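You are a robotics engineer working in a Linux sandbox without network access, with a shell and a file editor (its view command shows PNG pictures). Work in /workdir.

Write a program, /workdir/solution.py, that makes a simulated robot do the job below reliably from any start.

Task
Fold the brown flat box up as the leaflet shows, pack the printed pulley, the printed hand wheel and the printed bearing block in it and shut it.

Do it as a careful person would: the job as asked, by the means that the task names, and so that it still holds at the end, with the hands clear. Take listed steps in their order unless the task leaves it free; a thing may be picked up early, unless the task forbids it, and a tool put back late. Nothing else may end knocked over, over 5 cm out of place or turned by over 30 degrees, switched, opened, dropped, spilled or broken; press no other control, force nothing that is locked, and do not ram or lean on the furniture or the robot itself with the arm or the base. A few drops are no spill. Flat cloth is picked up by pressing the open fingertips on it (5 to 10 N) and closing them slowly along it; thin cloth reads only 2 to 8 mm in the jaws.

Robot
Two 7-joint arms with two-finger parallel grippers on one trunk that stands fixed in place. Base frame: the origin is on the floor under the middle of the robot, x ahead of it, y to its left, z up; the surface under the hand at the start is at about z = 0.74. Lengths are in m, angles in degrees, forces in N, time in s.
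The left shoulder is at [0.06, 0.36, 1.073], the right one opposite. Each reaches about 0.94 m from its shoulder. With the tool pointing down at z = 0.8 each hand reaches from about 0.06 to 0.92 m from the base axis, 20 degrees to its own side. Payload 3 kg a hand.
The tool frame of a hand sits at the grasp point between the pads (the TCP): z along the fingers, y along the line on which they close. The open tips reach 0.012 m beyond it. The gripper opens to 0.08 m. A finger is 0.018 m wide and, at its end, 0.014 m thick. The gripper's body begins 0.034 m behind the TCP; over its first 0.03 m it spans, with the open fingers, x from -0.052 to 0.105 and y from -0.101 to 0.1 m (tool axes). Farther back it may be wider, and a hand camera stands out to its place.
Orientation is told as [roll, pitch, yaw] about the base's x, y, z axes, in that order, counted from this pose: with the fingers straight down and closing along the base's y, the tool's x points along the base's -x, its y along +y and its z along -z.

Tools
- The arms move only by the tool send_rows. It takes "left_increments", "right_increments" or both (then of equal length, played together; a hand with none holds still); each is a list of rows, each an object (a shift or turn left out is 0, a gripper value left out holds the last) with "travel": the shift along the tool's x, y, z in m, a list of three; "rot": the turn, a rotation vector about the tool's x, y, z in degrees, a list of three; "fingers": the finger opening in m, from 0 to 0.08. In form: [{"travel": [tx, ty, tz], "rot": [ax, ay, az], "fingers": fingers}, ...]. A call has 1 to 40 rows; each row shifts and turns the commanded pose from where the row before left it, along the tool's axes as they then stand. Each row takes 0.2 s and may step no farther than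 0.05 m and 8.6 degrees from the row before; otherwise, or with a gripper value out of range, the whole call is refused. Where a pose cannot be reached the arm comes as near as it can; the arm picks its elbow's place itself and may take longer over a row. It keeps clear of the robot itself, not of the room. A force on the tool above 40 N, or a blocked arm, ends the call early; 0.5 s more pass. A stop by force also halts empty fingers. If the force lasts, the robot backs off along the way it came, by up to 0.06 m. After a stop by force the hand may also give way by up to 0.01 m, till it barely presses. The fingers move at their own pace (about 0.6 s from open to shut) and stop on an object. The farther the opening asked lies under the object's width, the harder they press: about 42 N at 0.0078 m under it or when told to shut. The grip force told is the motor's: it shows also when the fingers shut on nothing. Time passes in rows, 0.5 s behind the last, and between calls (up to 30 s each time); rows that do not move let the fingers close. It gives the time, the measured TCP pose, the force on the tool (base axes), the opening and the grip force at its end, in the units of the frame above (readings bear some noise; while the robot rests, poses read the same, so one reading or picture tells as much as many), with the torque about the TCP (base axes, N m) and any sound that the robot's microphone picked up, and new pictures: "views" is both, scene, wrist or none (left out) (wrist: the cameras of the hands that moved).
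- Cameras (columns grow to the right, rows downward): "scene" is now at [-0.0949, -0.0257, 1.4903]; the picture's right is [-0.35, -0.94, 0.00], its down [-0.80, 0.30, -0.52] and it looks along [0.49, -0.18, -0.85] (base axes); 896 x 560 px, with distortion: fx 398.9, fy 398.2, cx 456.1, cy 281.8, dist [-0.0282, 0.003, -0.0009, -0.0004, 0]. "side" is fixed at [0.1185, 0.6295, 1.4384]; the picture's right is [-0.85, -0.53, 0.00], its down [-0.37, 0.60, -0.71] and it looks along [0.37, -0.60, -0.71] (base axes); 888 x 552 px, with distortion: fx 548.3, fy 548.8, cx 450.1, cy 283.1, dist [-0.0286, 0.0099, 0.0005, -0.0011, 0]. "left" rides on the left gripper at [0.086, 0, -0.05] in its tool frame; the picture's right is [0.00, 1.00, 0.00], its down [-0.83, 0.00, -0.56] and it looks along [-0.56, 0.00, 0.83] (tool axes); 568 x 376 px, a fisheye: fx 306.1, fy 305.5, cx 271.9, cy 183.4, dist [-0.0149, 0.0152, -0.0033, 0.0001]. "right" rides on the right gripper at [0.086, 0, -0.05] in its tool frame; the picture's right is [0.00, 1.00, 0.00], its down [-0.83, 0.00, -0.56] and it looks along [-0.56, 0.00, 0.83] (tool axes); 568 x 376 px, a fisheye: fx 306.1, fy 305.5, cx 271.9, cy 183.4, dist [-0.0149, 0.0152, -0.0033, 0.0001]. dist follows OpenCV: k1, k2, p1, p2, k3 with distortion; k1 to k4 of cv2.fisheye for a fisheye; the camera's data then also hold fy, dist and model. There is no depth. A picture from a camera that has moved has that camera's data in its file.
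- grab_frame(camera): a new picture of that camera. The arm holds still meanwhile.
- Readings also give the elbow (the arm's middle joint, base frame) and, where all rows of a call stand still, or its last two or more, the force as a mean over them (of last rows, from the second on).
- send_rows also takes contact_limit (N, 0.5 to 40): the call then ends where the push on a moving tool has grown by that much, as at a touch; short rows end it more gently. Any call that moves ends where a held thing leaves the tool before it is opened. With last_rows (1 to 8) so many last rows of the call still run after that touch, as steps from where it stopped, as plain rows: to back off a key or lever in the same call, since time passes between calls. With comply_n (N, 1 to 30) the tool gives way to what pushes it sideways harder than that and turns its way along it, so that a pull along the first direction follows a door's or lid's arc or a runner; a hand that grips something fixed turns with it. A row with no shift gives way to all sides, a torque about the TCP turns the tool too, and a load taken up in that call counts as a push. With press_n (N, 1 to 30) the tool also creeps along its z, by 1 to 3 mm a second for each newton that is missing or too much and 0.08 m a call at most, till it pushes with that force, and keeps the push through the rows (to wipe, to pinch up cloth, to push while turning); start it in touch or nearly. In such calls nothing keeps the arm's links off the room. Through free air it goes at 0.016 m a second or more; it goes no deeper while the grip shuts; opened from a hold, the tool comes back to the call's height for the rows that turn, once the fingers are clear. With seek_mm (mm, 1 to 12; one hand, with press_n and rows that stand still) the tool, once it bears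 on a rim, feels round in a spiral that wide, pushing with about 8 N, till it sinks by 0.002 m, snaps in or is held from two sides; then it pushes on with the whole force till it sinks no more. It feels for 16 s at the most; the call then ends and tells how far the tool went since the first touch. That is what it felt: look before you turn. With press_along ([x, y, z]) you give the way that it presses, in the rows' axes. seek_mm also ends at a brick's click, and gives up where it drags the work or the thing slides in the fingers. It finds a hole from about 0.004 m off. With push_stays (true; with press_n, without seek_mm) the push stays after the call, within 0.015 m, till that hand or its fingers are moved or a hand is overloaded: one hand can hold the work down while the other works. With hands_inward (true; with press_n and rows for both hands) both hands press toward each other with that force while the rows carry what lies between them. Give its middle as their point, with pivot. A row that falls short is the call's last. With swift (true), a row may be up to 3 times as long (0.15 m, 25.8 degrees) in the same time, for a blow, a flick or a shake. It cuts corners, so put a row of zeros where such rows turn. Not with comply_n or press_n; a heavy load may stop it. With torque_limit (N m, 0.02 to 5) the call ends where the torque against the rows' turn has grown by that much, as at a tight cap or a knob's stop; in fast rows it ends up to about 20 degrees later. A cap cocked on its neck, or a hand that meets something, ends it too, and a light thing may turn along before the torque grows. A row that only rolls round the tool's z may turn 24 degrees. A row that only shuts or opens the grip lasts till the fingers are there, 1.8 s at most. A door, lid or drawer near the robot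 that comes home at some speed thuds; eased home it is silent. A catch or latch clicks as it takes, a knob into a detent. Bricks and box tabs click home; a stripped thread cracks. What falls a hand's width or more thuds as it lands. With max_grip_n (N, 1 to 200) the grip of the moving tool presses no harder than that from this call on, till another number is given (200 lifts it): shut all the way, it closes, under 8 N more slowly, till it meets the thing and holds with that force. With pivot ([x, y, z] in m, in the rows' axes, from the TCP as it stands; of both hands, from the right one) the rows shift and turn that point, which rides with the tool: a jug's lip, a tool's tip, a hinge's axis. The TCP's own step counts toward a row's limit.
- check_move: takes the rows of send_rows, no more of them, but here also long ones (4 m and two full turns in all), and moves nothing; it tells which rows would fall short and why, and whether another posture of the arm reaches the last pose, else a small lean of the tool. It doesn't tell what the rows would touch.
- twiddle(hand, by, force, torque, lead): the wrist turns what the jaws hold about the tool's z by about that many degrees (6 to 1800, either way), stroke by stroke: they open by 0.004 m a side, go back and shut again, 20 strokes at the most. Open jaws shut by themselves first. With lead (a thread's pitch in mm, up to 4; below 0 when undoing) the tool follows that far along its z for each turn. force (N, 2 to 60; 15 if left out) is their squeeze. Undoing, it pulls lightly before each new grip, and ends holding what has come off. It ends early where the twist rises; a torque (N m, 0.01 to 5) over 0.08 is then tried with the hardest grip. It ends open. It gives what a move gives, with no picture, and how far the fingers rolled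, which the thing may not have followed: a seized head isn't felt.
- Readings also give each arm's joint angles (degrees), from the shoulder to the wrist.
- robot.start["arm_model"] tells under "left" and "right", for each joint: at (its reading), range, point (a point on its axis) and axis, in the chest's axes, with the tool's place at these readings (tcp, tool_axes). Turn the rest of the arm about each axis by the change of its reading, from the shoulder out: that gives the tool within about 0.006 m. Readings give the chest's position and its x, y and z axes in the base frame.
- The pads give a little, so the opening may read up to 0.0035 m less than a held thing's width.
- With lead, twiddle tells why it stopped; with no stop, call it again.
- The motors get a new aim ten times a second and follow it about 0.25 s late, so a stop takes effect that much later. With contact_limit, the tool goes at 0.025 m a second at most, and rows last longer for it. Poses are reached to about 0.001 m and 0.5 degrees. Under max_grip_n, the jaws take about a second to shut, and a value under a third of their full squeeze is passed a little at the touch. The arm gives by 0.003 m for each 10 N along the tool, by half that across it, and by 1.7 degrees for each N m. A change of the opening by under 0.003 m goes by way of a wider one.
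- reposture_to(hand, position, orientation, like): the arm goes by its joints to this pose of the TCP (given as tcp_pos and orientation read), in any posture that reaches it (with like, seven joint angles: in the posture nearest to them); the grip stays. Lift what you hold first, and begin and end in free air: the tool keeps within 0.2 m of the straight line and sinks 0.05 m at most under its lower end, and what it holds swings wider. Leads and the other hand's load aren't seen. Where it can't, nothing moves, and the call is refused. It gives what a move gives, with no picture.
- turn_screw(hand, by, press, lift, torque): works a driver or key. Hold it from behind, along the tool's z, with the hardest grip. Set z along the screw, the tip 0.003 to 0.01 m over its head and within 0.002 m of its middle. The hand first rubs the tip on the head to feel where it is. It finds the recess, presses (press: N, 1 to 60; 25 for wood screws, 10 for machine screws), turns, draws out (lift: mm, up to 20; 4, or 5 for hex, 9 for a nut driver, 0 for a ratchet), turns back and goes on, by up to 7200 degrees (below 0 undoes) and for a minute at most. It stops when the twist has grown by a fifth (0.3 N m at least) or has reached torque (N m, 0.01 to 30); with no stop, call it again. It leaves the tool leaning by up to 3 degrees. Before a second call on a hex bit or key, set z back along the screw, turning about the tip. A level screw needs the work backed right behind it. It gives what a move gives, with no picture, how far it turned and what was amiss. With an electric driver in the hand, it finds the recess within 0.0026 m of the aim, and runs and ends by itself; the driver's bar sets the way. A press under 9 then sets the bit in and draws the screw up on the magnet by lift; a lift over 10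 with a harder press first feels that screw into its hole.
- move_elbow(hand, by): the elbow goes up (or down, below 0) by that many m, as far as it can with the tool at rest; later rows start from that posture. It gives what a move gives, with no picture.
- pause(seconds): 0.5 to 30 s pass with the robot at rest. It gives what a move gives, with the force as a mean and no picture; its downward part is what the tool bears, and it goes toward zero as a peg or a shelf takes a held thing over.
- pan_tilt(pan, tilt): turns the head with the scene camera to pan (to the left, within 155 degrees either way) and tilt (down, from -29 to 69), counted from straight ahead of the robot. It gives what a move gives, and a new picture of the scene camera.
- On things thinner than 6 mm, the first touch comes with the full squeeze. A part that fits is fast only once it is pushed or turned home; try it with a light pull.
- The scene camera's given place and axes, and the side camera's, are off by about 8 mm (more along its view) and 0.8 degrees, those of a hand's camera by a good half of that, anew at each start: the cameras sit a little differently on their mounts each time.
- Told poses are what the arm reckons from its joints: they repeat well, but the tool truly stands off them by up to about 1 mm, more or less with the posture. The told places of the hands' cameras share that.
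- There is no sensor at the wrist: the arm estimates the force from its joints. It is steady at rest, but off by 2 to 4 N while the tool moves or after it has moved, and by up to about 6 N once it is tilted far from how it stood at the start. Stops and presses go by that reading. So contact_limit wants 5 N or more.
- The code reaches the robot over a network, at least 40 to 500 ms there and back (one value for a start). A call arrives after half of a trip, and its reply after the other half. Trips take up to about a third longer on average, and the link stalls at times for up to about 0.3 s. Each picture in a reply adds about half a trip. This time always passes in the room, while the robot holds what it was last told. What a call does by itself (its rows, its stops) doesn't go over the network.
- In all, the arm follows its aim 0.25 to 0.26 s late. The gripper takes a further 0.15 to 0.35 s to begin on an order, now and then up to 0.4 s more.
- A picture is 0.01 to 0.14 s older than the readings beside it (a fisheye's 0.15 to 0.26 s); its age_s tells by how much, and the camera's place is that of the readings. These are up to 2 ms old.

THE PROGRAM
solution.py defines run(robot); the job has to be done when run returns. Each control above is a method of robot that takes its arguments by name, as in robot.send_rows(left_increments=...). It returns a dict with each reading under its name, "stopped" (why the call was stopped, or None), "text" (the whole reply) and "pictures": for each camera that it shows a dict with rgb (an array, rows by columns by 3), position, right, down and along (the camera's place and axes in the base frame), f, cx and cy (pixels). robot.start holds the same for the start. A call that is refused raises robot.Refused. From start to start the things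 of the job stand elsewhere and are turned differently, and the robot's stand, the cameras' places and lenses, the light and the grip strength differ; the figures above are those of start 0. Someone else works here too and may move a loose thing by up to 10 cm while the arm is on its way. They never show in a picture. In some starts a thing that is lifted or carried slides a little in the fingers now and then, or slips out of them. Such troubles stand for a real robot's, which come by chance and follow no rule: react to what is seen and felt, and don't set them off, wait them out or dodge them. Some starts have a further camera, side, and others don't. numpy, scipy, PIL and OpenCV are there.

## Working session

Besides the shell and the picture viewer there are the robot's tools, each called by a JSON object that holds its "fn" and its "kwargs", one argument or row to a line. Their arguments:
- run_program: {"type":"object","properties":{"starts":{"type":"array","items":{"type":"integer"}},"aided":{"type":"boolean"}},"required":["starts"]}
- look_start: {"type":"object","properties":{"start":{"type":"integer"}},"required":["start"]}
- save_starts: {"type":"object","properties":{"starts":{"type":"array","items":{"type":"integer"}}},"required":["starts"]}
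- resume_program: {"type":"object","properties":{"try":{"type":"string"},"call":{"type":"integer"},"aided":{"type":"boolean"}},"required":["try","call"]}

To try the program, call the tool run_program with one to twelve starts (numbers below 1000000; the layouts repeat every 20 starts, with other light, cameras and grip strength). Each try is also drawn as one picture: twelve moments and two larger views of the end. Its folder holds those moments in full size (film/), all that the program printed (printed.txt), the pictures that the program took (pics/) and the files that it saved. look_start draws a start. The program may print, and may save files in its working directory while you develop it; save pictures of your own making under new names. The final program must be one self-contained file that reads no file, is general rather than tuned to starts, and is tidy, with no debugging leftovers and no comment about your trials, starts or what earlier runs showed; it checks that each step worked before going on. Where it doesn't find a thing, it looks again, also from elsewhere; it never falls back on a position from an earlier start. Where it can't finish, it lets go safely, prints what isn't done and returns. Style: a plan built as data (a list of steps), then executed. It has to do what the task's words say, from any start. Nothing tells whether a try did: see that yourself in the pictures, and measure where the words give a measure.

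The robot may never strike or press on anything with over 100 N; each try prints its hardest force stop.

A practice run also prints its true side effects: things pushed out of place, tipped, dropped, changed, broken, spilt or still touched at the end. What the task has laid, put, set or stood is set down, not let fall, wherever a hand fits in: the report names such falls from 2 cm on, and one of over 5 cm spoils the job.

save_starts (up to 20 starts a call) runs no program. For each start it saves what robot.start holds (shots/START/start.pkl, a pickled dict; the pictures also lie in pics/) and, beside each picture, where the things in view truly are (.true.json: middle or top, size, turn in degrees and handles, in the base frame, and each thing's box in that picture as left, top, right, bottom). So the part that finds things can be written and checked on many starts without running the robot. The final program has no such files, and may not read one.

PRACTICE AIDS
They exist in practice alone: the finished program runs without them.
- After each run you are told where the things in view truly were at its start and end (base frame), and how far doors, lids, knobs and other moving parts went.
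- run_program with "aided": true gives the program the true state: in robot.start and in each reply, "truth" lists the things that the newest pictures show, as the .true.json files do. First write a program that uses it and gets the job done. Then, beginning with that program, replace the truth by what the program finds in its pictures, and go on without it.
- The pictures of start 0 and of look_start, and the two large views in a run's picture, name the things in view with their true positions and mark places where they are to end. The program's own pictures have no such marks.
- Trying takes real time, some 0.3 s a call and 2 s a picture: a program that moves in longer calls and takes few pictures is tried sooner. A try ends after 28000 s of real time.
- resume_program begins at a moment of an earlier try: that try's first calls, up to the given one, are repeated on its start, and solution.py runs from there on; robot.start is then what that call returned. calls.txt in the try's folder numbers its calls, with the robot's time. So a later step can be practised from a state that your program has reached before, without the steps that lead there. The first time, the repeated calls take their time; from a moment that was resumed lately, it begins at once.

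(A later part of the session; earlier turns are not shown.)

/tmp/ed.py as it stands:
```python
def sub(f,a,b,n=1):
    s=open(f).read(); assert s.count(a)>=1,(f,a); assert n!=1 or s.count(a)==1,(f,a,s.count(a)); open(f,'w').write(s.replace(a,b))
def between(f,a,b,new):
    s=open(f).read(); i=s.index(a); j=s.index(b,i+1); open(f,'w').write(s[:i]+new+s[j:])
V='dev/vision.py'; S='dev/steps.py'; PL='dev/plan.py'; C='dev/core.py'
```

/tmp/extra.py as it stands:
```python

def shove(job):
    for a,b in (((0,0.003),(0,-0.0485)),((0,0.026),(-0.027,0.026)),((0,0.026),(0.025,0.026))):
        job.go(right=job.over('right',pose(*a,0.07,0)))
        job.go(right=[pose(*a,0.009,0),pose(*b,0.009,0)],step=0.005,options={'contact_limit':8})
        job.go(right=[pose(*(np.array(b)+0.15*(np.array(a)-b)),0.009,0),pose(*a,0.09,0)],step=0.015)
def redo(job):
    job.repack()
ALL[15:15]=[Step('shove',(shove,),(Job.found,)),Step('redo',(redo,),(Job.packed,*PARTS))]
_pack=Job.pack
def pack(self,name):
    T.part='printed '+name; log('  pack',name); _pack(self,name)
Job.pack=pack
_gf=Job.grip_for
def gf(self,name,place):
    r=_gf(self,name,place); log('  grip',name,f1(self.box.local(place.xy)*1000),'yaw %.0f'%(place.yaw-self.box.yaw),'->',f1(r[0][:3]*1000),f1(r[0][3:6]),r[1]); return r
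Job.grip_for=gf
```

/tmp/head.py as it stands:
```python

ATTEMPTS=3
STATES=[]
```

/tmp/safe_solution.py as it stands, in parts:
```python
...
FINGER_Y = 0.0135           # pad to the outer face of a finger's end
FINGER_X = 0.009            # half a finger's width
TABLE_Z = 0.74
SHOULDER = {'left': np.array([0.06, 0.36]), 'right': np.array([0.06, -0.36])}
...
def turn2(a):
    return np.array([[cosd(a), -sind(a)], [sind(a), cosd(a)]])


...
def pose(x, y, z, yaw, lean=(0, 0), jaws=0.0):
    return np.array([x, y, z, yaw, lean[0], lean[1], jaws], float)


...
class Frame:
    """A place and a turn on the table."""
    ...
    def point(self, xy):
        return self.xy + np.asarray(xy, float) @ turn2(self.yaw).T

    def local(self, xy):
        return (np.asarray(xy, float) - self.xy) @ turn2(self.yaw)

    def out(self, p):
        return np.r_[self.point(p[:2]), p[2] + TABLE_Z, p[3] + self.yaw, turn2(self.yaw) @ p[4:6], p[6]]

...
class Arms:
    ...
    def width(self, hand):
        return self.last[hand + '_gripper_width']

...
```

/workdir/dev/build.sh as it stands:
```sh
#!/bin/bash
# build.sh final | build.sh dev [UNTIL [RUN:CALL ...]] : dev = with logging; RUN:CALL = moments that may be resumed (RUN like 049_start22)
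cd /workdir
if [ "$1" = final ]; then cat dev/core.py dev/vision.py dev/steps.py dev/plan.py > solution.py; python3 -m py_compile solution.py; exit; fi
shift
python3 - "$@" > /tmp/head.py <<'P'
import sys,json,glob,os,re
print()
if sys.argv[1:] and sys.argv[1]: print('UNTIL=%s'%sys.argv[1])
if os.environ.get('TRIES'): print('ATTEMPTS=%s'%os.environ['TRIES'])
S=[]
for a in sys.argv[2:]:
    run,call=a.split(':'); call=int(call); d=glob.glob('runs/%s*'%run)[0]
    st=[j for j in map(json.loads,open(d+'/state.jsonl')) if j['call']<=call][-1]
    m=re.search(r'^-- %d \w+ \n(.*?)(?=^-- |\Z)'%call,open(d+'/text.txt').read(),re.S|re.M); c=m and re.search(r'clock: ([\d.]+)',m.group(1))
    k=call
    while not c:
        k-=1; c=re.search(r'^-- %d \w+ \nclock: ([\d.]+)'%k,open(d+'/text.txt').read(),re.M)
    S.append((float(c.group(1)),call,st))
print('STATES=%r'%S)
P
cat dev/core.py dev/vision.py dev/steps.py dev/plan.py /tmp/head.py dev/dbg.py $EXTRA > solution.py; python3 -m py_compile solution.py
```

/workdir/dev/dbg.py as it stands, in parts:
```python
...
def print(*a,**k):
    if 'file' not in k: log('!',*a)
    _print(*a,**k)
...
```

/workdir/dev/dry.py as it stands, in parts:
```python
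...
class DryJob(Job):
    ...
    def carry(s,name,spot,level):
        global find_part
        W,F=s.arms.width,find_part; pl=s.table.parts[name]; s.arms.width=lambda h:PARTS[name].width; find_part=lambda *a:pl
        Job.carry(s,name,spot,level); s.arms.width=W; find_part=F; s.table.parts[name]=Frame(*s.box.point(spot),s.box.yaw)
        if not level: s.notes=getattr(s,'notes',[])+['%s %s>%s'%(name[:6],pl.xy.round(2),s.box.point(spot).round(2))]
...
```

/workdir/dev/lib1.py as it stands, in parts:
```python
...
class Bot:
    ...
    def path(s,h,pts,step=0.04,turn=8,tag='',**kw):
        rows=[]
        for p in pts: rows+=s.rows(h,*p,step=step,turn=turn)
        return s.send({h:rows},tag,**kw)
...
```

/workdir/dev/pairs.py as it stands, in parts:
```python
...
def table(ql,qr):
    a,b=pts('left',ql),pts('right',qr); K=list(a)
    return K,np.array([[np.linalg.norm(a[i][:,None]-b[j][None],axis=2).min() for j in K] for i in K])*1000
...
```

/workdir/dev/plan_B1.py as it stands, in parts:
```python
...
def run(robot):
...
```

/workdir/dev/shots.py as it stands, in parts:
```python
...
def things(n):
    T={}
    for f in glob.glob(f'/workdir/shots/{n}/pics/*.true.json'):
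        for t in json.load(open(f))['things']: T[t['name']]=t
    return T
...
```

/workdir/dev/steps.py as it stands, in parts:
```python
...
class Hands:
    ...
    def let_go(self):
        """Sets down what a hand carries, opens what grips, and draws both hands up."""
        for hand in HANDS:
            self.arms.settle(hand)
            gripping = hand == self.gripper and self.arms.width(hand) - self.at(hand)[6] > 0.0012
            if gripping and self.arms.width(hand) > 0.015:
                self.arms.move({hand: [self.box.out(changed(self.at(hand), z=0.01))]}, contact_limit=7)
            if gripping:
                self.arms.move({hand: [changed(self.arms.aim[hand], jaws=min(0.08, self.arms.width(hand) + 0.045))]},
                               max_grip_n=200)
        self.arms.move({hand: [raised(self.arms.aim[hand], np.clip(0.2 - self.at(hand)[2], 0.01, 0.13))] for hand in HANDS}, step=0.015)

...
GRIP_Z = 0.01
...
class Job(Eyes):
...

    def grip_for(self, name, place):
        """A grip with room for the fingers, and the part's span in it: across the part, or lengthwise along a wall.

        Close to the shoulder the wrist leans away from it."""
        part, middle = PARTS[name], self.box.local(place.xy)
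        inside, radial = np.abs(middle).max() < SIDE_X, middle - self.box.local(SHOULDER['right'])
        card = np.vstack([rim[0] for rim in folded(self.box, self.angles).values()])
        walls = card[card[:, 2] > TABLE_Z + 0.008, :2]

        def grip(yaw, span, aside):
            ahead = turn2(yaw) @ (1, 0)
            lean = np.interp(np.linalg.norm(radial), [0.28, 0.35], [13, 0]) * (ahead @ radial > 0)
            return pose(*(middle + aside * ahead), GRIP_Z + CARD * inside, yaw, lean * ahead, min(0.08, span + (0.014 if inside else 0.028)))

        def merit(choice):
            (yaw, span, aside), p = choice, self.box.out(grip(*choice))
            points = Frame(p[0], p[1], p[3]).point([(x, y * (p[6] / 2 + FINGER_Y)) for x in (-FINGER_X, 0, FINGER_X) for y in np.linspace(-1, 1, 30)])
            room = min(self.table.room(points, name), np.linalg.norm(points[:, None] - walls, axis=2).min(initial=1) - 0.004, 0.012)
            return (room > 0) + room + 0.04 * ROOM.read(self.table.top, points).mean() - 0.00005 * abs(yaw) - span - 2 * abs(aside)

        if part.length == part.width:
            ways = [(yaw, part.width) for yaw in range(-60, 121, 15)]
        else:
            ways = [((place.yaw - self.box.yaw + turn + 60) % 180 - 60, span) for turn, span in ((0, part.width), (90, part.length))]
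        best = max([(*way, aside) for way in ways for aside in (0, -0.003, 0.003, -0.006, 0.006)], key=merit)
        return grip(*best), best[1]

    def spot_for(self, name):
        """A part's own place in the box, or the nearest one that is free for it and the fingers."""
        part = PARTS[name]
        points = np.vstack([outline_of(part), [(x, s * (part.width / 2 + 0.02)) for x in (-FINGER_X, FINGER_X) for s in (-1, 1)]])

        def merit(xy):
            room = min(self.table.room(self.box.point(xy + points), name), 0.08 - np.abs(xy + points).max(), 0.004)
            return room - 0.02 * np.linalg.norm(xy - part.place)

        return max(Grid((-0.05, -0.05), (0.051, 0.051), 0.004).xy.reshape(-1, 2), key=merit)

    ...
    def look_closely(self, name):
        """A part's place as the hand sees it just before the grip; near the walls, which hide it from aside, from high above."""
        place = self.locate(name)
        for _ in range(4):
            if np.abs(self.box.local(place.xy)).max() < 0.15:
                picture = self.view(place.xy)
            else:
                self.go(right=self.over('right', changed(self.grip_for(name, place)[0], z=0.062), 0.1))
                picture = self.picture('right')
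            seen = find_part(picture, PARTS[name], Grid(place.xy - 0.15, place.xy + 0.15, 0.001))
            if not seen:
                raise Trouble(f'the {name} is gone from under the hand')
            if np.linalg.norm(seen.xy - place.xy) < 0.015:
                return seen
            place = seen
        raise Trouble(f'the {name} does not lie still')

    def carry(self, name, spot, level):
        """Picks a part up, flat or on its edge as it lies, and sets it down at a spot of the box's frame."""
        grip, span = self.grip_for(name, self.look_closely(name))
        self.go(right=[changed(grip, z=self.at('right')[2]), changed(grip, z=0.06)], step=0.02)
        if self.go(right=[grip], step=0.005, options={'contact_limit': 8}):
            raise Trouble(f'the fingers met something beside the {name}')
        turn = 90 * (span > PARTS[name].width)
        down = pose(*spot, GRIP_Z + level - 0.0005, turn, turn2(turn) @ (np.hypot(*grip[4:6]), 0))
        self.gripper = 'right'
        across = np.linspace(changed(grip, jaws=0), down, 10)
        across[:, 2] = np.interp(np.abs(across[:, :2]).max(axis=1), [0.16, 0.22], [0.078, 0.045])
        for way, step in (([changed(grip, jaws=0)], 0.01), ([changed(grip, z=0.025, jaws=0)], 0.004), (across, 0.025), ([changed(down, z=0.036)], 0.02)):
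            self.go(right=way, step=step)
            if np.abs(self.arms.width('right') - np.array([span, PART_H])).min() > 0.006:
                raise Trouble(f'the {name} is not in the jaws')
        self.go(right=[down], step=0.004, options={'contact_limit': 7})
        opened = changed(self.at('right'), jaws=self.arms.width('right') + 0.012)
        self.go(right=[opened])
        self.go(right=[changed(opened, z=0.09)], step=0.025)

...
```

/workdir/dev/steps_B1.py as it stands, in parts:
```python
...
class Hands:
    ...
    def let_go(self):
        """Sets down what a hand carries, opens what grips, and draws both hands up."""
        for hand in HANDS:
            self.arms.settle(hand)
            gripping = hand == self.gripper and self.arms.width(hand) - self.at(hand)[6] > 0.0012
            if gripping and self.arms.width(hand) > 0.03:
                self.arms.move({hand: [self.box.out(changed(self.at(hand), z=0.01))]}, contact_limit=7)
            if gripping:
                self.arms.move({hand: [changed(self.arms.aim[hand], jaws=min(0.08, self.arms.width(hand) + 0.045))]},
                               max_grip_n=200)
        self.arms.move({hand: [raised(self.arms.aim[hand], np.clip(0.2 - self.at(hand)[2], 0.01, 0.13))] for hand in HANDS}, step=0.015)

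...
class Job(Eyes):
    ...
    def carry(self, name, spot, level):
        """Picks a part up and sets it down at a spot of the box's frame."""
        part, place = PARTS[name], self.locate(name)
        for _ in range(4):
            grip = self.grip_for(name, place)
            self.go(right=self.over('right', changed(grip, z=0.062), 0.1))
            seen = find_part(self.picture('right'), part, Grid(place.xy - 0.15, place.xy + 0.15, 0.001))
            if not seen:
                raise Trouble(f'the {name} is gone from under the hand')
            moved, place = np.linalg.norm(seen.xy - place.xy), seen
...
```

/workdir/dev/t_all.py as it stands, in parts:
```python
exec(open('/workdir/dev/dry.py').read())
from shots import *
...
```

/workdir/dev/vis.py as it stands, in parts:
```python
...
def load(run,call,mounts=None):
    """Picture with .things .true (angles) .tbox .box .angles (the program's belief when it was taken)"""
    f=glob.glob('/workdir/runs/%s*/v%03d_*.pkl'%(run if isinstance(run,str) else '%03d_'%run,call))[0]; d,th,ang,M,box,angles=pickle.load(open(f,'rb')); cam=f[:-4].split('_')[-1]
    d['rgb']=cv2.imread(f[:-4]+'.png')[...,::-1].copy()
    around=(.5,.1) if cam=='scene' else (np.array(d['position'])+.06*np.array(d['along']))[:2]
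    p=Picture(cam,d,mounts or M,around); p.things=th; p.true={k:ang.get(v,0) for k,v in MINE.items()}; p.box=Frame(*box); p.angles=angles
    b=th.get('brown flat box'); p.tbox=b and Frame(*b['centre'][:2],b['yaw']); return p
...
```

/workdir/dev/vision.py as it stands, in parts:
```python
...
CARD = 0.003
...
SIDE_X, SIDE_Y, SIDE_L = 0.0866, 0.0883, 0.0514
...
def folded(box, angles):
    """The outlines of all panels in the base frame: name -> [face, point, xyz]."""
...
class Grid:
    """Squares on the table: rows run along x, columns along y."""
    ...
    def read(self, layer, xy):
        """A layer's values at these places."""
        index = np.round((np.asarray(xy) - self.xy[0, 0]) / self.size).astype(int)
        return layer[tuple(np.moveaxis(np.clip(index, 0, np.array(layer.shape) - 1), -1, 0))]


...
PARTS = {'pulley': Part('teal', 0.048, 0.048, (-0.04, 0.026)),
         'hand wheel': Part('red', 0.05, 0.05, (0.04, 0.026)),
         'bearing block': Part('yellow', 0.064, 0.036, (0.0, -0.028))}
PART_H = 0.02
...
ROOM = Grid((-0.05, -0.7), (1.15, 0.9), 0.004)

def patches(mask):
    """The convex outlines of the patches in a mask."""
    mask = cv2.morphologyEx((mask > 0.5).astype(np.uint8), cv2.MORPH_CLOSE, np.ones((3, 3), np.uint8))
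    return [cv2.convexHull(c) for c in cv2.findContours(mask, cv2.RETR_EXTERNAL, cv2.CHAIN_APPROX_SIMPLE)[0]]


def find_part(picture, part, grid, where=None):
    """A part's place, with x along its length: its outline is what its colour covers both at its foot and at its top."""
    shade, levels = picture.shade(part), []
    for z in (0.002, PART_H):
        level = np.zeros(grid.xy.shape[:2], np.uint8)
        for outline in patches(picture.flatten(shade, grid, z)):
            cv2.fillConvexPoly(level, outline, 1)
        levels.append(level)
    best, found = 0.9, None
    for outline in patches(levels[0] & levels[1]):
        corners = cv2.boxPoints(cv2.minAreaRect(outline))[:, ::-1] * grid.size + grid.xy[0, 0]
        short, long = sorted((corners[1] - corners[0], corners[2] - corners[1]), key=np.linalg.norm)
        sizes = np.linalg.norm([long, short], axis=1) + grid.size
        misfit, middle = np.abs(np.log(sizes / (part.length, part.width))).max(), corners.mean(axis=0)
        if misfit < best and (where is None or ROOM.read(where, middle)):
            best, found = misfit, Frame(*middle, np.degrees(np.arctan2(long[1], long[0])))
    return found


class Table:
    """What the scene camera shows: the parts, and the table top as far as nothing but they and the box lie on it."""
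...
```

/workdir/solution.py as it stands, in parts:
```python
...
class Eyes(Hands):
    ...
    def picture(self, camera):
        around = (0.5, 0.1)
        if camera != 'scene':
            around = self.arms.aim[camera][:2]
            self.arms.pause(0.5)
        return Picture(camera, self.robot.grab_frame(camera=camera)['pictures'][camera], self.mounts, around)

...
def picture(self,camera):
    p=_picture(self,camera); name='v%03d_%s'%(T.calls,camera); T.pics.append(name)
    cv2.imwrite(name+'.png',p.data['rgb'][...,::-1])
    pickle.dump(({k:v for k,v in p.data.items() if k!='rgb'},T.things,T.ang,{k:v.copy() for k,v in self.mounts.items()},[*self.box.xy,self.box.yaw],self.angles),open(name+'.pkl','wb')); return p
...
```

```bash
cd /workdir; EXTRA=/tmp/extra.py TRIES=2 dev/build.sh dev 17 064_start132:374; python3 -m py_compile solution.py
```

```text
(no output)
```

{"fn": "resume_program", "kwargs": {
  "try": "064_start132",
  "call": 374,
  "aided": true
}}

```text
start 132: the program ran to its end; ended at 729 s after 32 calls; force stops 0; side effects: order block is still touched; picture: runs/065_start132/film.png
truly, at the start (base frame, m): brown flat box middle [0.413, 0.177, 0.741], turned 12.0 degrees; printed pulley middle [0.363, -0.192, 0.75], turned -153.0 degrees; brown flat box inside top [0.413, 0.178, 0.743], turned 12.0 degrees; printed hand wheel middle [0.459, -0.192, 0.75], turned -171.0 degrees; printed bearing block middle [0.547, -0.089, 0.75], turned -57.0 degrees; box leaflet middle [0.805, 0.195, 0.873], turned -82.0 degrees; brown flat box right side middle [0.523, 0.199, 0.741], turned to 0.0 degrees (shut 90.0, open 0.0); brown flat box right back ear middle [0.499, 0.314, 0.741], turned to 0.0 degrees (shut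 90.0, open 0.0); cloth tray middle [0.55, -0.41, 0.76], turned -90.0 degrees; brown flat box right front ear middle [0.547, 0.084, 0.741], turned to -0.0 degrees (shut 90.0, open 0.0); brown flat box inner wall middle [0.448, 0.006, 0.741], turned to 0.0 degrees (shut 90.0, open 0.0); brown flat box right lid wing middle [0.466, 0.425, 0.741], turned to 0.0 degrees (shut 90.0, open 0.0); brown flat box wall top middle [0.443, 0.033, 0.741], turned to -0.0 degrees (shut 90.0, open 0.0); brown flat box back wall middle [0.389, 0.291, 0.741], turned to -0.0 degrees (shut 90.0, open 0.0); brown flat box front wall middle [0.437, 0.062, 0.741], turned to -0.0 degrees (shut 90.0, open 0.0); brown flat box lid middle [0.366, 0.401, 0.741], turned to -0.0 degrees (shut 90.0, open 0.0)
truly, at the end (base frame, m): brown flat box middle [0.448, 0.222, 0.741], turned -1.0 degrees; printed pulley middle [0.407, 0.25, 0.753], turned -154.0 degrees; brown flat box inside top [0.448, 0.224, 0.743], turned -1.0 degrees; printed hand wheel middle [0.487, 0.246, 0.753], turned -173.0 degrees; printed bearing block middle [0.445, 0.142, 0.941], turned 1.0 degrees; brown flat box lid flap middle [0.455, 0.52, 0.874], turned to -1.3 degrees (shut 90.0, open 0.0); brown flat box wall top middle [0.446, 0.133, 0.793], turned to 88.7 degrees (shut 90.0, open 0.0); brown flat box right lid wing middle [0.555, 0.43, 0.818], turned to 0.2 degrees (shut 90.0, open 0.0); brown flat box inner wall middle [0.446, 0.137, 0.768], turned to 90.5 degrees (shut 90.0, open 0.0); brown flat box front wall middle [0.446, 0.13, 0.767], turned to 89.4 degrees (shut 90.0, open 0.0); brown flat box left front ear middle [0.389, 0.135, 0.767], turned to 89.6 degrees (shut 90.0, open 0.0); brown flat box right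 front ear middle [0.504, 0.132, 0.767], turned to 89.6 degrees (shut 90.0, open 0.0); brown flat box lid middle [0.453, 0.429, 0.816], turned to 1.2 degrees (shut 90.0, open 0.0); brown flat box left side middle [0.361, 0.224, 0.767], turned to 89.1 degrees (shut 90.0, open 0.0); brown flat box right side middle [0.535, 0.22, 0.767], turned to 89.2 degrees (shut 90.0, open 0.0); brown flat box left back ear middle [0.392, 0.313, 0.767], turned to 87.8 degrees (shut 90.0, open 0.0)
truly, parts that move: brown flat box right side turns from 90 (shut) to 0 (open) degrees: 0 at the start, 0 to 140.3 on the way, 89.2 at the end; brown flat box right back ear turns from 90 (shut) to 0 (open) degrees: 0 at the start, -11.9 to 151.3 on the way, 88 at the end; brown flat box right front ear turns from 90 (shut) to 0 (open) degrees: -0 at the start, -11.9 to 150.7 on the way, 89.6 at the end; brown flat box inner wall turns from 90 (shut) to 0 (open) degrees: 0 at the start, -0.7 to 106.7 on the way, 90.5 at the end; brown flat box right lid wing turns from 90 (shut) to 0 (open) degrees: 0 at the start, 0 to 0.2 on the way, 0.2 at the end; brown flat box wall top turns from 90 (shut) to 0 (open) degrees: -0 at the start, -1 to 98.3 on the way, 88.7 at the end; brown flat box back wall turns from 90 (shut) to 0 (open) degrees: -0 at the start, -1.2 to 33.5 on the way, 31.9 at the end; brown flat box front wall turns from 90 (shut) to 0 (open) degrees: -0 at the start, -0.7 to 90.9 on the way, 89.4 at the end
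pack the bearing block: the jaws did not close on the card as they should
Not done: pack the bearing block; shove; redo
```

```bash
cd /workdir; cut -c1-260 runs/065_start132/log.txt; cat runs/065_start132/printed.txt; ls runs/065_start132
```

```text
resumed 374 669.3
>c375 t669 pack the bearing block J1 [-29 27]
  c376 t671 view R[36.1 -105.7 180.7] e[0.5 -0.1 0.7] F[-2 -1 -2] w79.4  | Lbe=88 Lfe=90 Ls=89 Rbe=88 Rfe=90 Rs=89 box=[1 -1 0] y-0 t0 flap=-1 fw=89 in=90 lid=1 part=[3 -109 18] t90 top=90
  grip bearing block [4 -106] yaw 5 -> [4 -106 10] [5 0 0] 0.036
  c379 t675 carry R[3.6 -105.7 60.5] e[-0.1 0.5 0.5] F[-1 -1 -0] w63.5  | 
  c380 t677 carry R[3.1 -105.7 10.4] e[-0.6 0.5 0.4] F[-2 -0 -0] w63.5  | 
  c381 t683 carry R[3.2 -105.3 10.9] e[-0.6 1.0 0.9] F[-2 -1 1] w19.6/44  | box=[-3 -13 1] y4 t0 bw=33 fw=90 in=91 part=[5 -116 20] t89
  c382 t684 carry R[3.9 -106.1 24.8] e[0.2 0.1 -0.2] F[-1 -1 -3] w18.8/44  | box=[-3 -16 9] y4 t4 fw=90 part=[6 -117 35] t86
  c383 t687 carry R[-2.6 -29.6 78.0] e[-0.6 0.4 0.0] F[-1 -1 -3] w18.6/44  | box=[-2 61 62] y-1 t4 part=[-2 -41 88] t86
  c384 t688 carry R[-1.9 -29.2 36.2] e[0.1 0.8 0.2] F[-2 -0 -2] w18.6/44  | box=[-1 61 20] y-1 t4 part=[-1 -40 47] t86
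  c385 t690 carry R[-2.0 -28.4 15.0] e[-0.0 1.6 2.5] F[-1 -2 2] w18.6/44  | box=[-2 62 3] y-1 t2 fw=90 part=[-1 -40 25] t87
  c386 t692 carry R[-2.7 -29.3 13.5] e[-0.7 0.7 1.0] F[-1 -0 -1] w30.8  | box=[-2 64 0] y-1 t0 fw=89 part=[-2 -46 20] t79 top=89
  c387 t693 carry R[-2.4 -29.3 90.6] e[-0.4 0.7 0.6] F[-1 -0 -2] w30.8  | part=[-2 -46 97] t79
  c388 t697 rest L[94.9 342.7 219.5] e[-0.0 0.3 -0.5] F[-0 -2 -2] R[96.6 -456.7 219.3] e[2.2 0.9 -0.7] F[-1 1 -2] w8.6/44  | part=[107 -457 228] t65
  c391 t703 view R[-6.0 -36.2 181.1] e[-0.7 -0.0 1.1] F[-0 -1 -2] w80.0  | box=[-0 -1 0] y-0 t0 part=[-4 -83 182] t73
< FAIL pack the bearing block sh0.96 (0.453 0.223 -1) err[-0 -1] -0.2  part None true [-4 -83 182]
>c393 t704 pack the bearing block J1 [-29 32]
  c394 t708 slide R[-90.9 -30.6 85.4] e[-2.3 -0.6 1.9] F[-1 -1 0] w34.8  | part=[-68 -30 94] t62
  c396 t709 slide R[-89.4 -29.5 36.0] e[-2.0 0.5 2.5] F[-0 -1 -1] w34.8  | part=[-66 -29 45] t62
  c397 t715 grip_card R[-89.5 -29.6 35.9] e[-2.2 0.4 2.4] F[-0 -1 -1] w10.6/44  | box=[-4 -1 4] y-1 t2 bw=32 part=[-78 -29 45] t64
! pack the bearing block: the jaws did not close on the card as they should
  c398 t716 let_go R[-89.0 -29.8 35.8] e[0.5 -0.2 -0.1] F[-1 -1 -1] w55.3  | box=[-5 -1 0] y-0 t0 part=[-55 -30 45] t63
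  c399 t718 let_go L[93.2 278.1 229.7] e[0.1 0.2 -0.1] F[-1 -2 -2] R[-90.2 -29.6 165.4] e[-0.7 -0.0 -0.5] F[-0 0 -2] w55.3  | part=[-57 -30 174] t63
  c400 t722 rest L[93.6 277.8 220.1] e[0.5 -0.1 0.1] F[1 -0 -1] R[105.5 -521.0 220.5] e[1.7 1.0 0.5] F[-1 -0 -2] w8.6/44  | part=[116 -521 229] t64
  c403 t727 view R[-4.8 -34.9 179.7] e[-1.2 0.2 -0.3] F[-1 -1 -2] w79.6  | box=[-0 -1 0] y1 t0 part=[-2 -82 181] t72
< FAIL pack the bearing block sh0.97 (0.448 0.223 -2) err[-0 -1] 0.5  part None true [-2 -82 181]
  c406 t729 let_go L[94.3 279.3 229.5] e[-0.1 -0.0 -0.4] F[1 -0 -1] R[-4.1 -34.6 199.9] e[0.7 0.3 -0.1] F[-2 -1 -3] w79.6  | part=[-1 -81 201] t72
! Not done: pack the bearing block; shove; redo
pack the bearing block: the jaws did not close on the card as they should
Not done: pack the bearing block; shove; redo
calls.txt
film
film.png
log.txt
pics
printed.txt
solution.py
state.jsonl
text.txt
v375_scene.pkl
v375_scene.png
v378_right.pkl
v378_right.png
v390_scene.pkl
v390_scene.png
v393_right.pkl
v393_right.png
v395_scene.pkl
v395_scene.png
v402_scene.pkl
v402_scene.png
v405_right.pkl
v405_right.png
```

```bash
cd /workdir; python3 - <<'P'
import cv2,numpy as np
d='runs/065_start132/'
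cv2.imwrite('/tmp/a.png',np.hstack([cv2.imread(d+f) for f in('v378_right.png','v393_right.png')]))
P
tail -1 runs/065_start132/state.jsonl | cut -c1-700
```

```text
{"call": 393, "number": 14, "box": [0.45318712161490976, 0.22336009894845849, -0.7661226081255404], "angles": {"near side": 88.6193002699219, "far side": 91.57973229550846, "near front ear": 92.12834808086467, "far front ear": 84.73692322104365, "near back ear": 90.3809570989878, "far back ear": 91.06042099850599, "front": 87.23250109207169, "top": 90.51746031085806, "inner": 90.0, "back": 30.829940221833983, "lid": 3.238801074684837}, "mounts": {"scene": [0.0020775590085312266, 0.003565959485745372, -0.010765804546596576, -0.0036921063090508406, 0.0011783650964945346, -0.010437323384779856], "right": [-0.00120529706063902, 0.001163243708036908, 0.0075376945264346564, 0.003567446260203832, -
```

View /tmp/a.png

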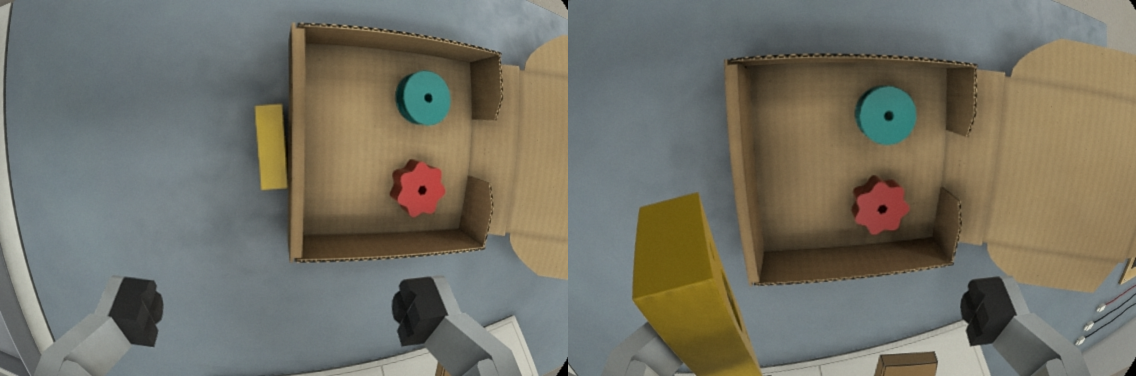

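```bash
cd /workdir; cat > /tmp/e2.py <<'P'
exec(open('/tmp/ed.py').read())
sub(V,'''def patches(mask):''','''class Place(Frame):
    """Where a part lies, with x along its length, and whether it stands on its edge."""

    def __init__(self, x, y, yaw, on_edge):
        super().__init__(x, y, yaw)
        self.on_edge = on_edge


def patches(mask):''')
sub(V,'''"""A part's place, with x along its length: its outline''','''"""A part's place: its outline''')
sub(V,"Frame(*middle, np.degrees(np.arctan2(long[1], long[0])))","Place(*middle, np.degrees(np.arctan2(long[1], long[0])), sizes[1] < 0.78 * part.width)")
between(S,"    def grip_for(self, name, place):","    def spot_for(",'''    def grip_for(self, name, place):
        """A grip with room for the fingers, and the part's span in it. Close to the shoulder the wrist leans away from it.

        A part on its edge is taken lengthwise, since a finger would catch in its bore."""
        part, middle, across = PARTS[name], self.box.local(place.xy), place.yaw - self.box.yaw
        inside, radial = np.abs(middle).max() < SIDE_X, middle - self.box.local(SHOULDER['right'])
        card = np.vstack([rim[0] for rim in folded(self.box, self.angles).values()])
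        walls = card[card[:, 2] > TABLE_Z + 0.008, :2]

        def grip(yaw, span, aside):
            ahead = turn2(yaw) @ (1, 0)
            lean = np.interp(np.linalg.norm(radial), [0.28, 0.35], [13, 0]) * (ahead @ radial > 0)
            return pose(*(middle + aside * ahead), GRIP_Z + CARD * inside, yaw, lean * ahead, min(0.08, span + (0.014 if inside else 0.028)))

        def merit(choice):
            (yaw, span, aside), p = choice, self.box.out(grip(*choice))
            hand, half = Frame(*p[:2], p[3]), np.array([FINGER_X, p[6] / 2 + FINGER_Y])
            fingers = hand.point([(x, s * (p[6] / 2 + y)) for x in (-FINGER_X, 0, FINGER_X) for y in np.linspace(0, FINGER_Y, 3) for s in (-1, 1)])
            room = min(self.table.room(fingers, name), (np.abs(hand.local(walls)) - half).max(axis=1).min(initial=1) - 0.003, 0.012)
            return room + 20 * min(room, 0) + 0.01 * ROOM.read(self.table.top, fingers).mean() - 0.00005 * abs(yaw) - span - 2 * abs(aside)

        ways = [(across + 90, part.length)]
        if not place.on_edge:
            ways += [(yaw, part.width) for yaw in (range(-60, 120, 15) if part.length == part.width else [across])]
        best = max([((yaw + 60) % 180 - 60, span, aside) for yaw, span in ways for aside in np.linspace(-0.008, 0.008, 9)], key=merit)
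        return grip(*best), best[1]

''')
sub(S,'''"""A part's place as the hand sees it just before the grip; near the walls, which hide it from aside, from high above."""''','''"""A part's place as the hand sees it just before the grip; from high above if it is near a wall or on its edge."""''')
sub(S,"if np.abs(self.box.local(place.xy)).max() < 0.15:","if place.on_edge or np.abs(self.box.local(place.xy)).max() < 0.15:")
sub(S,"if np.linalg.norm(seen.xy - place.xy) < 0.015:","if np.linalg.norm(seen.xy - place.xy) < 0.015 and place.on_edge >= seen.on_edge:")
sub(S,'''"""Picks a part up, flat or on its edge as it lies, and sets''','''"""Picks a part up and sets''')
sub(S,"if np.abs(self.arms.width('right') - np.array([span, PART_H])).min() > 0.006:","if abs(self.arms.width('right') - span) > 0.006:")
sub(S,"if gripping and self.arms.width(hand) > 0.015:","if gripping and self.arms.width(hand) > 0.03:")
sub('dev/dry.py',"s.table.parts[name]=Frame(*s.box.point(spot),s.box.yaw)","s.table.parts[name]=Place(*s.box.point(spot),s.box.yaw,False)")
P
python3 /tmp/e2.py; cat > /tmp/t128.py <<'P'
import sys,re,os; sys.path.insert(0,'/workdir/dev')
exec(open('/workdir/dev/vis.py').read())
class J(Job):
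    def __init__(s): pass
def show(run,n,sn,names=PARTS):
    p=load(run,n); sc=load(run,sn); j=J(); j.box=p.box; j.angles=p.angles; j.table=Table(sc,j.box,j.angles)
    for name in names:
        t=p.things.get('printed '+name); c=np.array(t['centre'][:2])
        pl=find_part(p,PARTS[name],Grid(c-.15,c+.15,.001)); s=j.table.parts.get(name)
        if pl:
            g,sp=j.grip_for(name,pl); print(run[-3:],n,name[:6],'edge',s and int(s.on_edge),int(pl.on_edge),(j.box.local(pl.xy)*1000).round(),(j.box.local(c)*1000).round(),((g[:2]-j.box.local(pl.xy))*1000).round(),g[3:].round(2),sp)
show('065_start132',378,375); show('064_start132',377,371,['bearing block']); show('064_start132',428,425,['bearing block'])
for d in sorted(glob.glob('/workdir/runs/064_*')):
    log=open(d+'/log.txt').read(); run=os.path.basename(d)
    sc=sorted(int(re.findall(r'v(\d+)_',f)[-1]) for f in glob.glob(d+'/v*_scene.png')); ri=sorted(int(re.findall(r'v(\d+)_',f)[-1]) for f in glob.glob(d+'/v*_right.png'))
    for c,name in re.findall(r'^>c(\d+) t\d+ pack the (.*) J1',log,re.M):
        c=int(c); show(run,min(r for r in ri if r>c),max(s for s in sc if s<=c),[name])
P
python3 /tmp/t128.py
```

```text
132 378 pulley edge 1 0 [-44.  28.] [-42.  26.] [0. 0.] [0.   0.   0.   0.06] 0.048
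132 378 hand w edge 0 0 [40. 32.] [39. 25.] [0. 0.] [0.   0.   0.   0.06] 0.05
132 378 bearin edge 1 1 [   4. -106.] [   3. -109.] [ 1. -8.] [ 9.472e+01 -0.000e+00  0.000e+00  8.000e-02] 0.064
132 377 bearin edge 1 0 [  12. -105.] [   3. -109.] [ 1. -8.] [ 9.435e+01 -0.000e+00  0.000e+00  8.000e-02] 0.064
132 428 bearin edge 1 1 [  59. -263.] [  49. -264.] [0. 0.] [8.999e+01 0.000e+00 0.000e+00 8.000e-02] 0.064
120 316 pulley edge 0 0 [  68. -356.] [  66. -356.] [0. 0.] [0.   0.   0.   0.08] 0.048
120 333 hand w edge 0 0 [  88. -241.] [  86. -241.] [0. 0.] [0.   0.   0.   0.08] 0.05
120 350 bearin edge 0 0 [-137. -374.] [-139. -374.] [0. 0.] [-24.85  10.62  -4.92   0.06] 0.036
122 322 pulley edge 0 0 [ -51. -279.] [ -52. -280.] [0. 0.] [0.   0.   0.   0.08] 0.048
122 340 hand w edge 0 0 [  95. -270.] [  94. -271.] [0. 0.] [0.   0.   0.   0.08] 0.05
122 358 bearin edge 0 0 [ 234. -269.] [ 234. -269.] [0. 0.] [-8.94  0.   -0.    0.06] 0.036
123 325 pulley edge 0 0 [-147. -175.] [-147. -175.] [0. 0.] [0.   0.   0.   0.08] 0.048
123 344 hand w edge 0 0 [-105. -285.] [-105. -287.] [0. 0.] [-45.     0.    -0.     0.08] 0.05
123 361 hand w edge 0 0 [ -37. -135.] [ -37. -138.] [0. 0.] [75.    0.    0.    0.08] 0.05
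123 378 bearin edge 0 0 [ 120. -222.] [ 120. -223.] [0. 0.] [-42.35   0.    -0.     0.06] 0.036
126 324 pulley edge 0 0 [   8. -285.] [   9. -285.] [0. 0.] [0.   0.   0.   0.08] 0.048
126 341 hand w edge 0 0 [ 165. -302.] [ 166. -302.] [0. 0.] [0.   0.   0.   0.08] 0.05
126 358 bearin edge 0 0 [ -80. -347.] [ -79. -347.] [0. 0.] [7.957e+01 0.000e+00 0.000e+00 6.000e-02] 0.036
127 337 pulley edge 0 0 [-112. -364.] [-111. -365.] [0. 0.] [0.   2.78 0.   0.08] 0.048
127 356 hand w edge 0 0 [ -28. -288.] [ -28. -288.] [0. 0.] [0.   0.   0.   0.08] 0.05
127 374 bearin edge 0 0 [  73. -244.] [  74. -245.] [0. 0.] [-44.33   0.    -0.     0.06] 0.036
128 323 pulley edge 0 0 [-136. -195.] [-137. -196.] [0. 0.] [0.   0.   0.   0.08] 0.048
128 342 hand w edge 0 0 [  -5. -281.] [  -6. -281.] [0. 0.] [0.   0.   0.   0.08] 0.05
128 360 bearin edge 0 0 [ 157. -256.] [ 156. -256.] [0. 0.] [7.773e+01 0.000e+00 0.000e+00 6.000e-02] 0.036
129 328 pulley edge 0 0 [ 158. -218.] [ 158. -219.] [0. 0.] [0.   0.   0.   0.08] 0.048
129 346 hand w edge 0 0 [  45. -322.] [  43. -324.] [0. 0.] [45.    0.    0.    0.08] 0.05
129 365 bearin edge 0 0 [ 216. -136.] [ 216. -137.] [0. 0.] [ 1.0343e+02 -0.0000e+00  0.0000e+00  6.0000e-02] 0.036
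131 305 pulley edge 0 0 [  22. -336.] [  22. -335.] [0. 0.] [0.   0.   0.   0.08] 0.048
131 322 hand w edge 0 0 [ 158. -364.] [ 158. -363.] [0. 0.] [45.    0.    0.    0.08] 0.05
131 340 bearin edge 0 0 [ 155. -289.] [ 155. -288.] [0. 0.] [-5.29  0.   -0.    0.06] 0.036
132 323 pulley edge 0 0 [ -94. -348.] [ -94. -349.] [0. 0.] [0.   0.65 0.   0.08] 0.048
132 342 hand w edge 0 0 [   2. -347.] [   4. -349.] [0. 0.] [0.   0.   0.   0.08] 0.05
132 360 bearin edge 0 0 [  91. -245.] [  91. -247.] [0. 0.] [-57.47   0.    -0.     0.06] 0.036
132 377 bearin edge 1 0 [  12. -105.] [   3. -109.] [ 1. -8.] [ 9.435e+01 -0.000e+00  0.000e+00  8.000e-02] 0.064
132 395 bearin edge 1 0 [  10. -106.] [   0. -108.] [-0. -4.] [8.972e+01 0.000e+00 0.000e+00 8.000e-02] 0.064
135 315 pulley edge 0 0 [  10. -322.] [  11. -321.] [0. 0.] [-15.     0.    -0.     0.08] 0.048
135 334 hand w edge 0 0 [  47. -374.] [  48. -373.] [0. 0.] [0.   0.   0.   0.08] 0.05
135 352 bearin edge 0 0 [ 134. -318.] [ 135. -318.] [0. 0.] [-27.36   0.    -0.     0.06] 0.036
138 311 pulley edge 0 0 [  81. -312.] [  82. -314.] [0. 0.] [0.   0.   0.   0.08] 0.048
138 329 hand w edge 0 0 [ -98. -232.] [ -97. -234.] [0. 0.] [0.   0.   0.   0.08] 0.05
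138 347 bearin edge 0 0 [-157. -324.] [-155. -325.] [0. 0.] [-5.72  5.68 -0.57  0.06] 0.036
```

```bash
cd /workdir; sed -e "s/^class J(Job)/exec(open('\/workdir\/dev\/vision.py').read().replace('sizes[1] < 0.78 * part.width','int(round(100*sizes[1]\/part.width))'))\nclass J(Job)/" -e "s/g,sp=j.grip_for(name,pl); print.*/print(name[:2],s and s.on_edge,pl.on_edge,end=' | ')/" /tmp/t128.py > /tmp/t129.py; python3 /tmp/t129.py
```

```text
pu 67 98 | ha 82 84 | be 78 70 | be 78 84 | be 56 69 | pu 100 101 | ha 88 100 | be 110 104 | pu 100 101 | ha 93 100 | be 100 105 | pu 97 101 | ha 99 100 | ha 88 100 | be 98 105 | pu 100 100 | ha 88 100 | be 102 105 | pu 103 100 | ha 99 100 | be 98 105 | pu 92 99 | ha 87 98 | be 107 104 | pu 100 100 | ha 96 98 | be 105 105 | pu 103 100 | ha 93 100 | be 100 103 | pu 103 101 | ha 99 100 | be 107 106 | be 78 84 | be 78 81 | pu 103 99 | ha 88 98 | be 110 105 | pu 100 100 | ha 93 98 | be 89 100 | 
```

```bash
cd /workdir; cat > /tmp/e3.py <<'P'
exec(open('/tmp/ed.py').read())
sub(V,"""            best, found = misfit, Place(*middle, np.degrees(np.arctan2(long[1], long[0])), sizes[1] < 0.78 * part.width)""",
"""            on_edge = picture.camera != 'scene' and sizes[1] < PART_H + 0.013
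            best, found = misfit, Place(*middle, np.degrees(np.arctan2(long[1], long[0])), on_edge)""")
sub(V,"and whether it stands on its edge.","and whether the hand's camera saw it stand on its edge.")
P
python3 /tmp/e3.py; python3 /tmp/t128.py | grep -v 'edge 0 0'; EXTRA=/tmp/extra.py TRIES=2 dev/build.sh dev 17 064_start132:374; python3 -m py_compile solution.py
```

```text
132 378 bearin edge 0 1 [   4. -106.] [   3. -109.] [ 1. -8.] [ 9.472e+01 -0.000e+00  0.000e+00  8.000e-02] 0.064
132 377 bearin edge 0 1 [  12. -105.] [   3. -109.] [ 1. -8.] [ 9.435e+01 -0.000e+00  0.000e+00  8.000e-02] 0.064
132 428 bearin edge 0 1 [  59. -263.] [  49. -264.] [0. 0.] [8.999e+01 0.000e+00 0.000e+00 8.000e-02] 0.064
132 377 bearin edge 0 1 [  12. -105.] [   3. -109.] [ 1. -8.] [ 9.435e+01 -0.000e+00  0.000e+00  8.000e-02] 0.064
132 395 bearin edge 0 1 [  10. -106.] [   0. -108.] [-0. -4.] [8.972e+01 0.000e+00 0.000e+00 8.000e-02] 0.064
```

{"fn": "resume_program", "kwargs": {
  "try": "064_start132",
  "call": 374,
  "aided": true
}}

```text
start 132: the program ran to its end; ended at 840 s after 98 calls; force stops 0; side effects: none; picture: runs/066_start132/film.png
truly, at the start (base frame, m): brown flat box middle [0.413, 0.177, 0.741], turned 12.0 degrees; printed pulley middle [0.363, -0.192, 0.75], turned -153.0 degrees; brown flat box inside top [0.413, 0.178, 0.743], turned 12.0 degrees; printed hand wheel middle [0.459, -0.192, 0.75], turned -171.0 degrees; printed bearing block middle [0.547, -0.089, 0.75], turned -57.0 degrees; box leaflet middle [0.805, 0.195, 0.873], turned -82.0 degrees; brown flat box right side middle [0.523, 0.199, 0.741], turned to 0.0 degrees (shut 90.0, open 0.0); brown flat box right back ear middle [0.499, 0.314, 0.741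], turned to 0.0 degrees (shut 90.0, open 0.0); cloth tray middle [0.55, -0.41, 0.76], turned -90.0 degrees; brown flat box right front ear middle [0.547, 0.084, 0.741], turned to -0.0 degrees (shut 90.0, open 0.0); brown flat box inner wall middle [0.448, 0.006, 0.741], turned to 0.0 degrees (shut 90.0, open 0.0); brown flat box right lid wing middle [0.466, 0.425, 0.741], turned to 0.0 degrees (shut 90.0, open 0.0); brown flat box wall top middle [0.443, 0.033, 0.741], turned to -0.0 degrees (shut 90.0, open 0.0); brown flat box back wall middle [0.389, 0.291, 0.741], turned to -0.0 degrees (shut 90.0, open 0.0); brown flat box front wall middle [0.437, 0.062, 0.741], turned to -0.0 degrees (shut 90.0, open 0.0); brown flat box lid middle [0.366, 0.401, 0.741], turned to -0.0 degrees (shut 90.0, open 0.0)
truly, at the end (base frame, m): brown flat box middle [0.455, 0.153, 0.741], turned 0.0 degrees; printed pulley middle [0.411, 0.18, 0.753], turned -155.0 degrees; brown flat box inside top [0.455, 0.154, 0.743], turned 0.0 degrees; printed hand wheel middle [0.492, 0.18, 0.753], turned -168.0 degrees; printed bearing block middle [0.453, 0.122, 0.761], turned 0.0 degrees; brown flat box lid flap middle [0.455, 0.447, 0.879], turned to -1.3 degrees (shut 90.0, open 0.0); brown flat box wall top middle [0.456, 0.064, 0.793], turned to 89.6 degrees (shut 90.0, open 0.0); brown flat box inner wall middle [0.456, 0.068, 0.767], turned to 89.6 degrees (shut 90.0, open 0.0); brown flat box front wall middle [0.456, 0.061, 0.767], turned to 89.4 degrees (shut 90.0, open 0.0); brown flat box right side middle [0.542, 0.153, 0.767], turned to 89.2 degrees (shut 90.0, open 0.0); brown flat box left side middle [0.369, 0.152, 0.767], turned to 89.2 degrees (shut 90.0, open 0.0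); brown flat box right back ear middle [0.514, 0.243, 0.767], turned to 85.4 degrees (shut 90.0, open 0.0); brown flat box right lid wing middle [0.557, 0.361, 0.821], turned to 0.2 degrees (shut 90.0, open 0.0); brown flat box left back ear middle [0.397, 0.242, 0.767], turned to 88.0 degrees (shut 90.0, open 0.0); brown flat box back wall middle [0.455, 0.266, 0.756], turned to 33.3 degrees (shut 90.0, open 0.0); brown flat box lid middle [0.455, 0.358, 0.819], turned to 1.2 degrees (shut 90.0, open 0.0)
truly, parts that move: brown flat box right side turns from 90 (shut) to 0 (open) degrees: 0 at the start, 0 to 89.2 on the way, 89.2 at the end; brown flat box right back ear turns from 90 (shut) to 0 (open) degrees: 0 at the start, 0 to 88.3 on the way, 85.4 at the end; brown flat box right front ear turns from 90 (shut) to 0 (open) degrees: -0 at the start, -0 to -0 on the way, -0 at the end; brown flat box inner wall turns from 90 (shut) to 0 (open) degrees: 0 at the start, 0 to 89.6 on the way, 89.6 at the end; brown flat box right lid wing turns from 90 (shut) to 0 (open) degrees: 0 at the start, 0 to 0.2 on the way, 0.2 at the end; brown flat box wall top turns from 90 (shut) to 0 (open) degrees: -0 at the start, -0 to 89.6 on the way, 89.6 at the end; brown flat box back wall turns from 90 (shut) to 0 (open) degrees: -0 at the start, -0 to 33.5 on the way, 33.3 at the end; brown flat box front wall turns from 90 (shut) to 0 (open) degrees: -0 at the start, -0 to 89.4 on the way, 89.4 at the end
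The box is folded, packed and shut.
```

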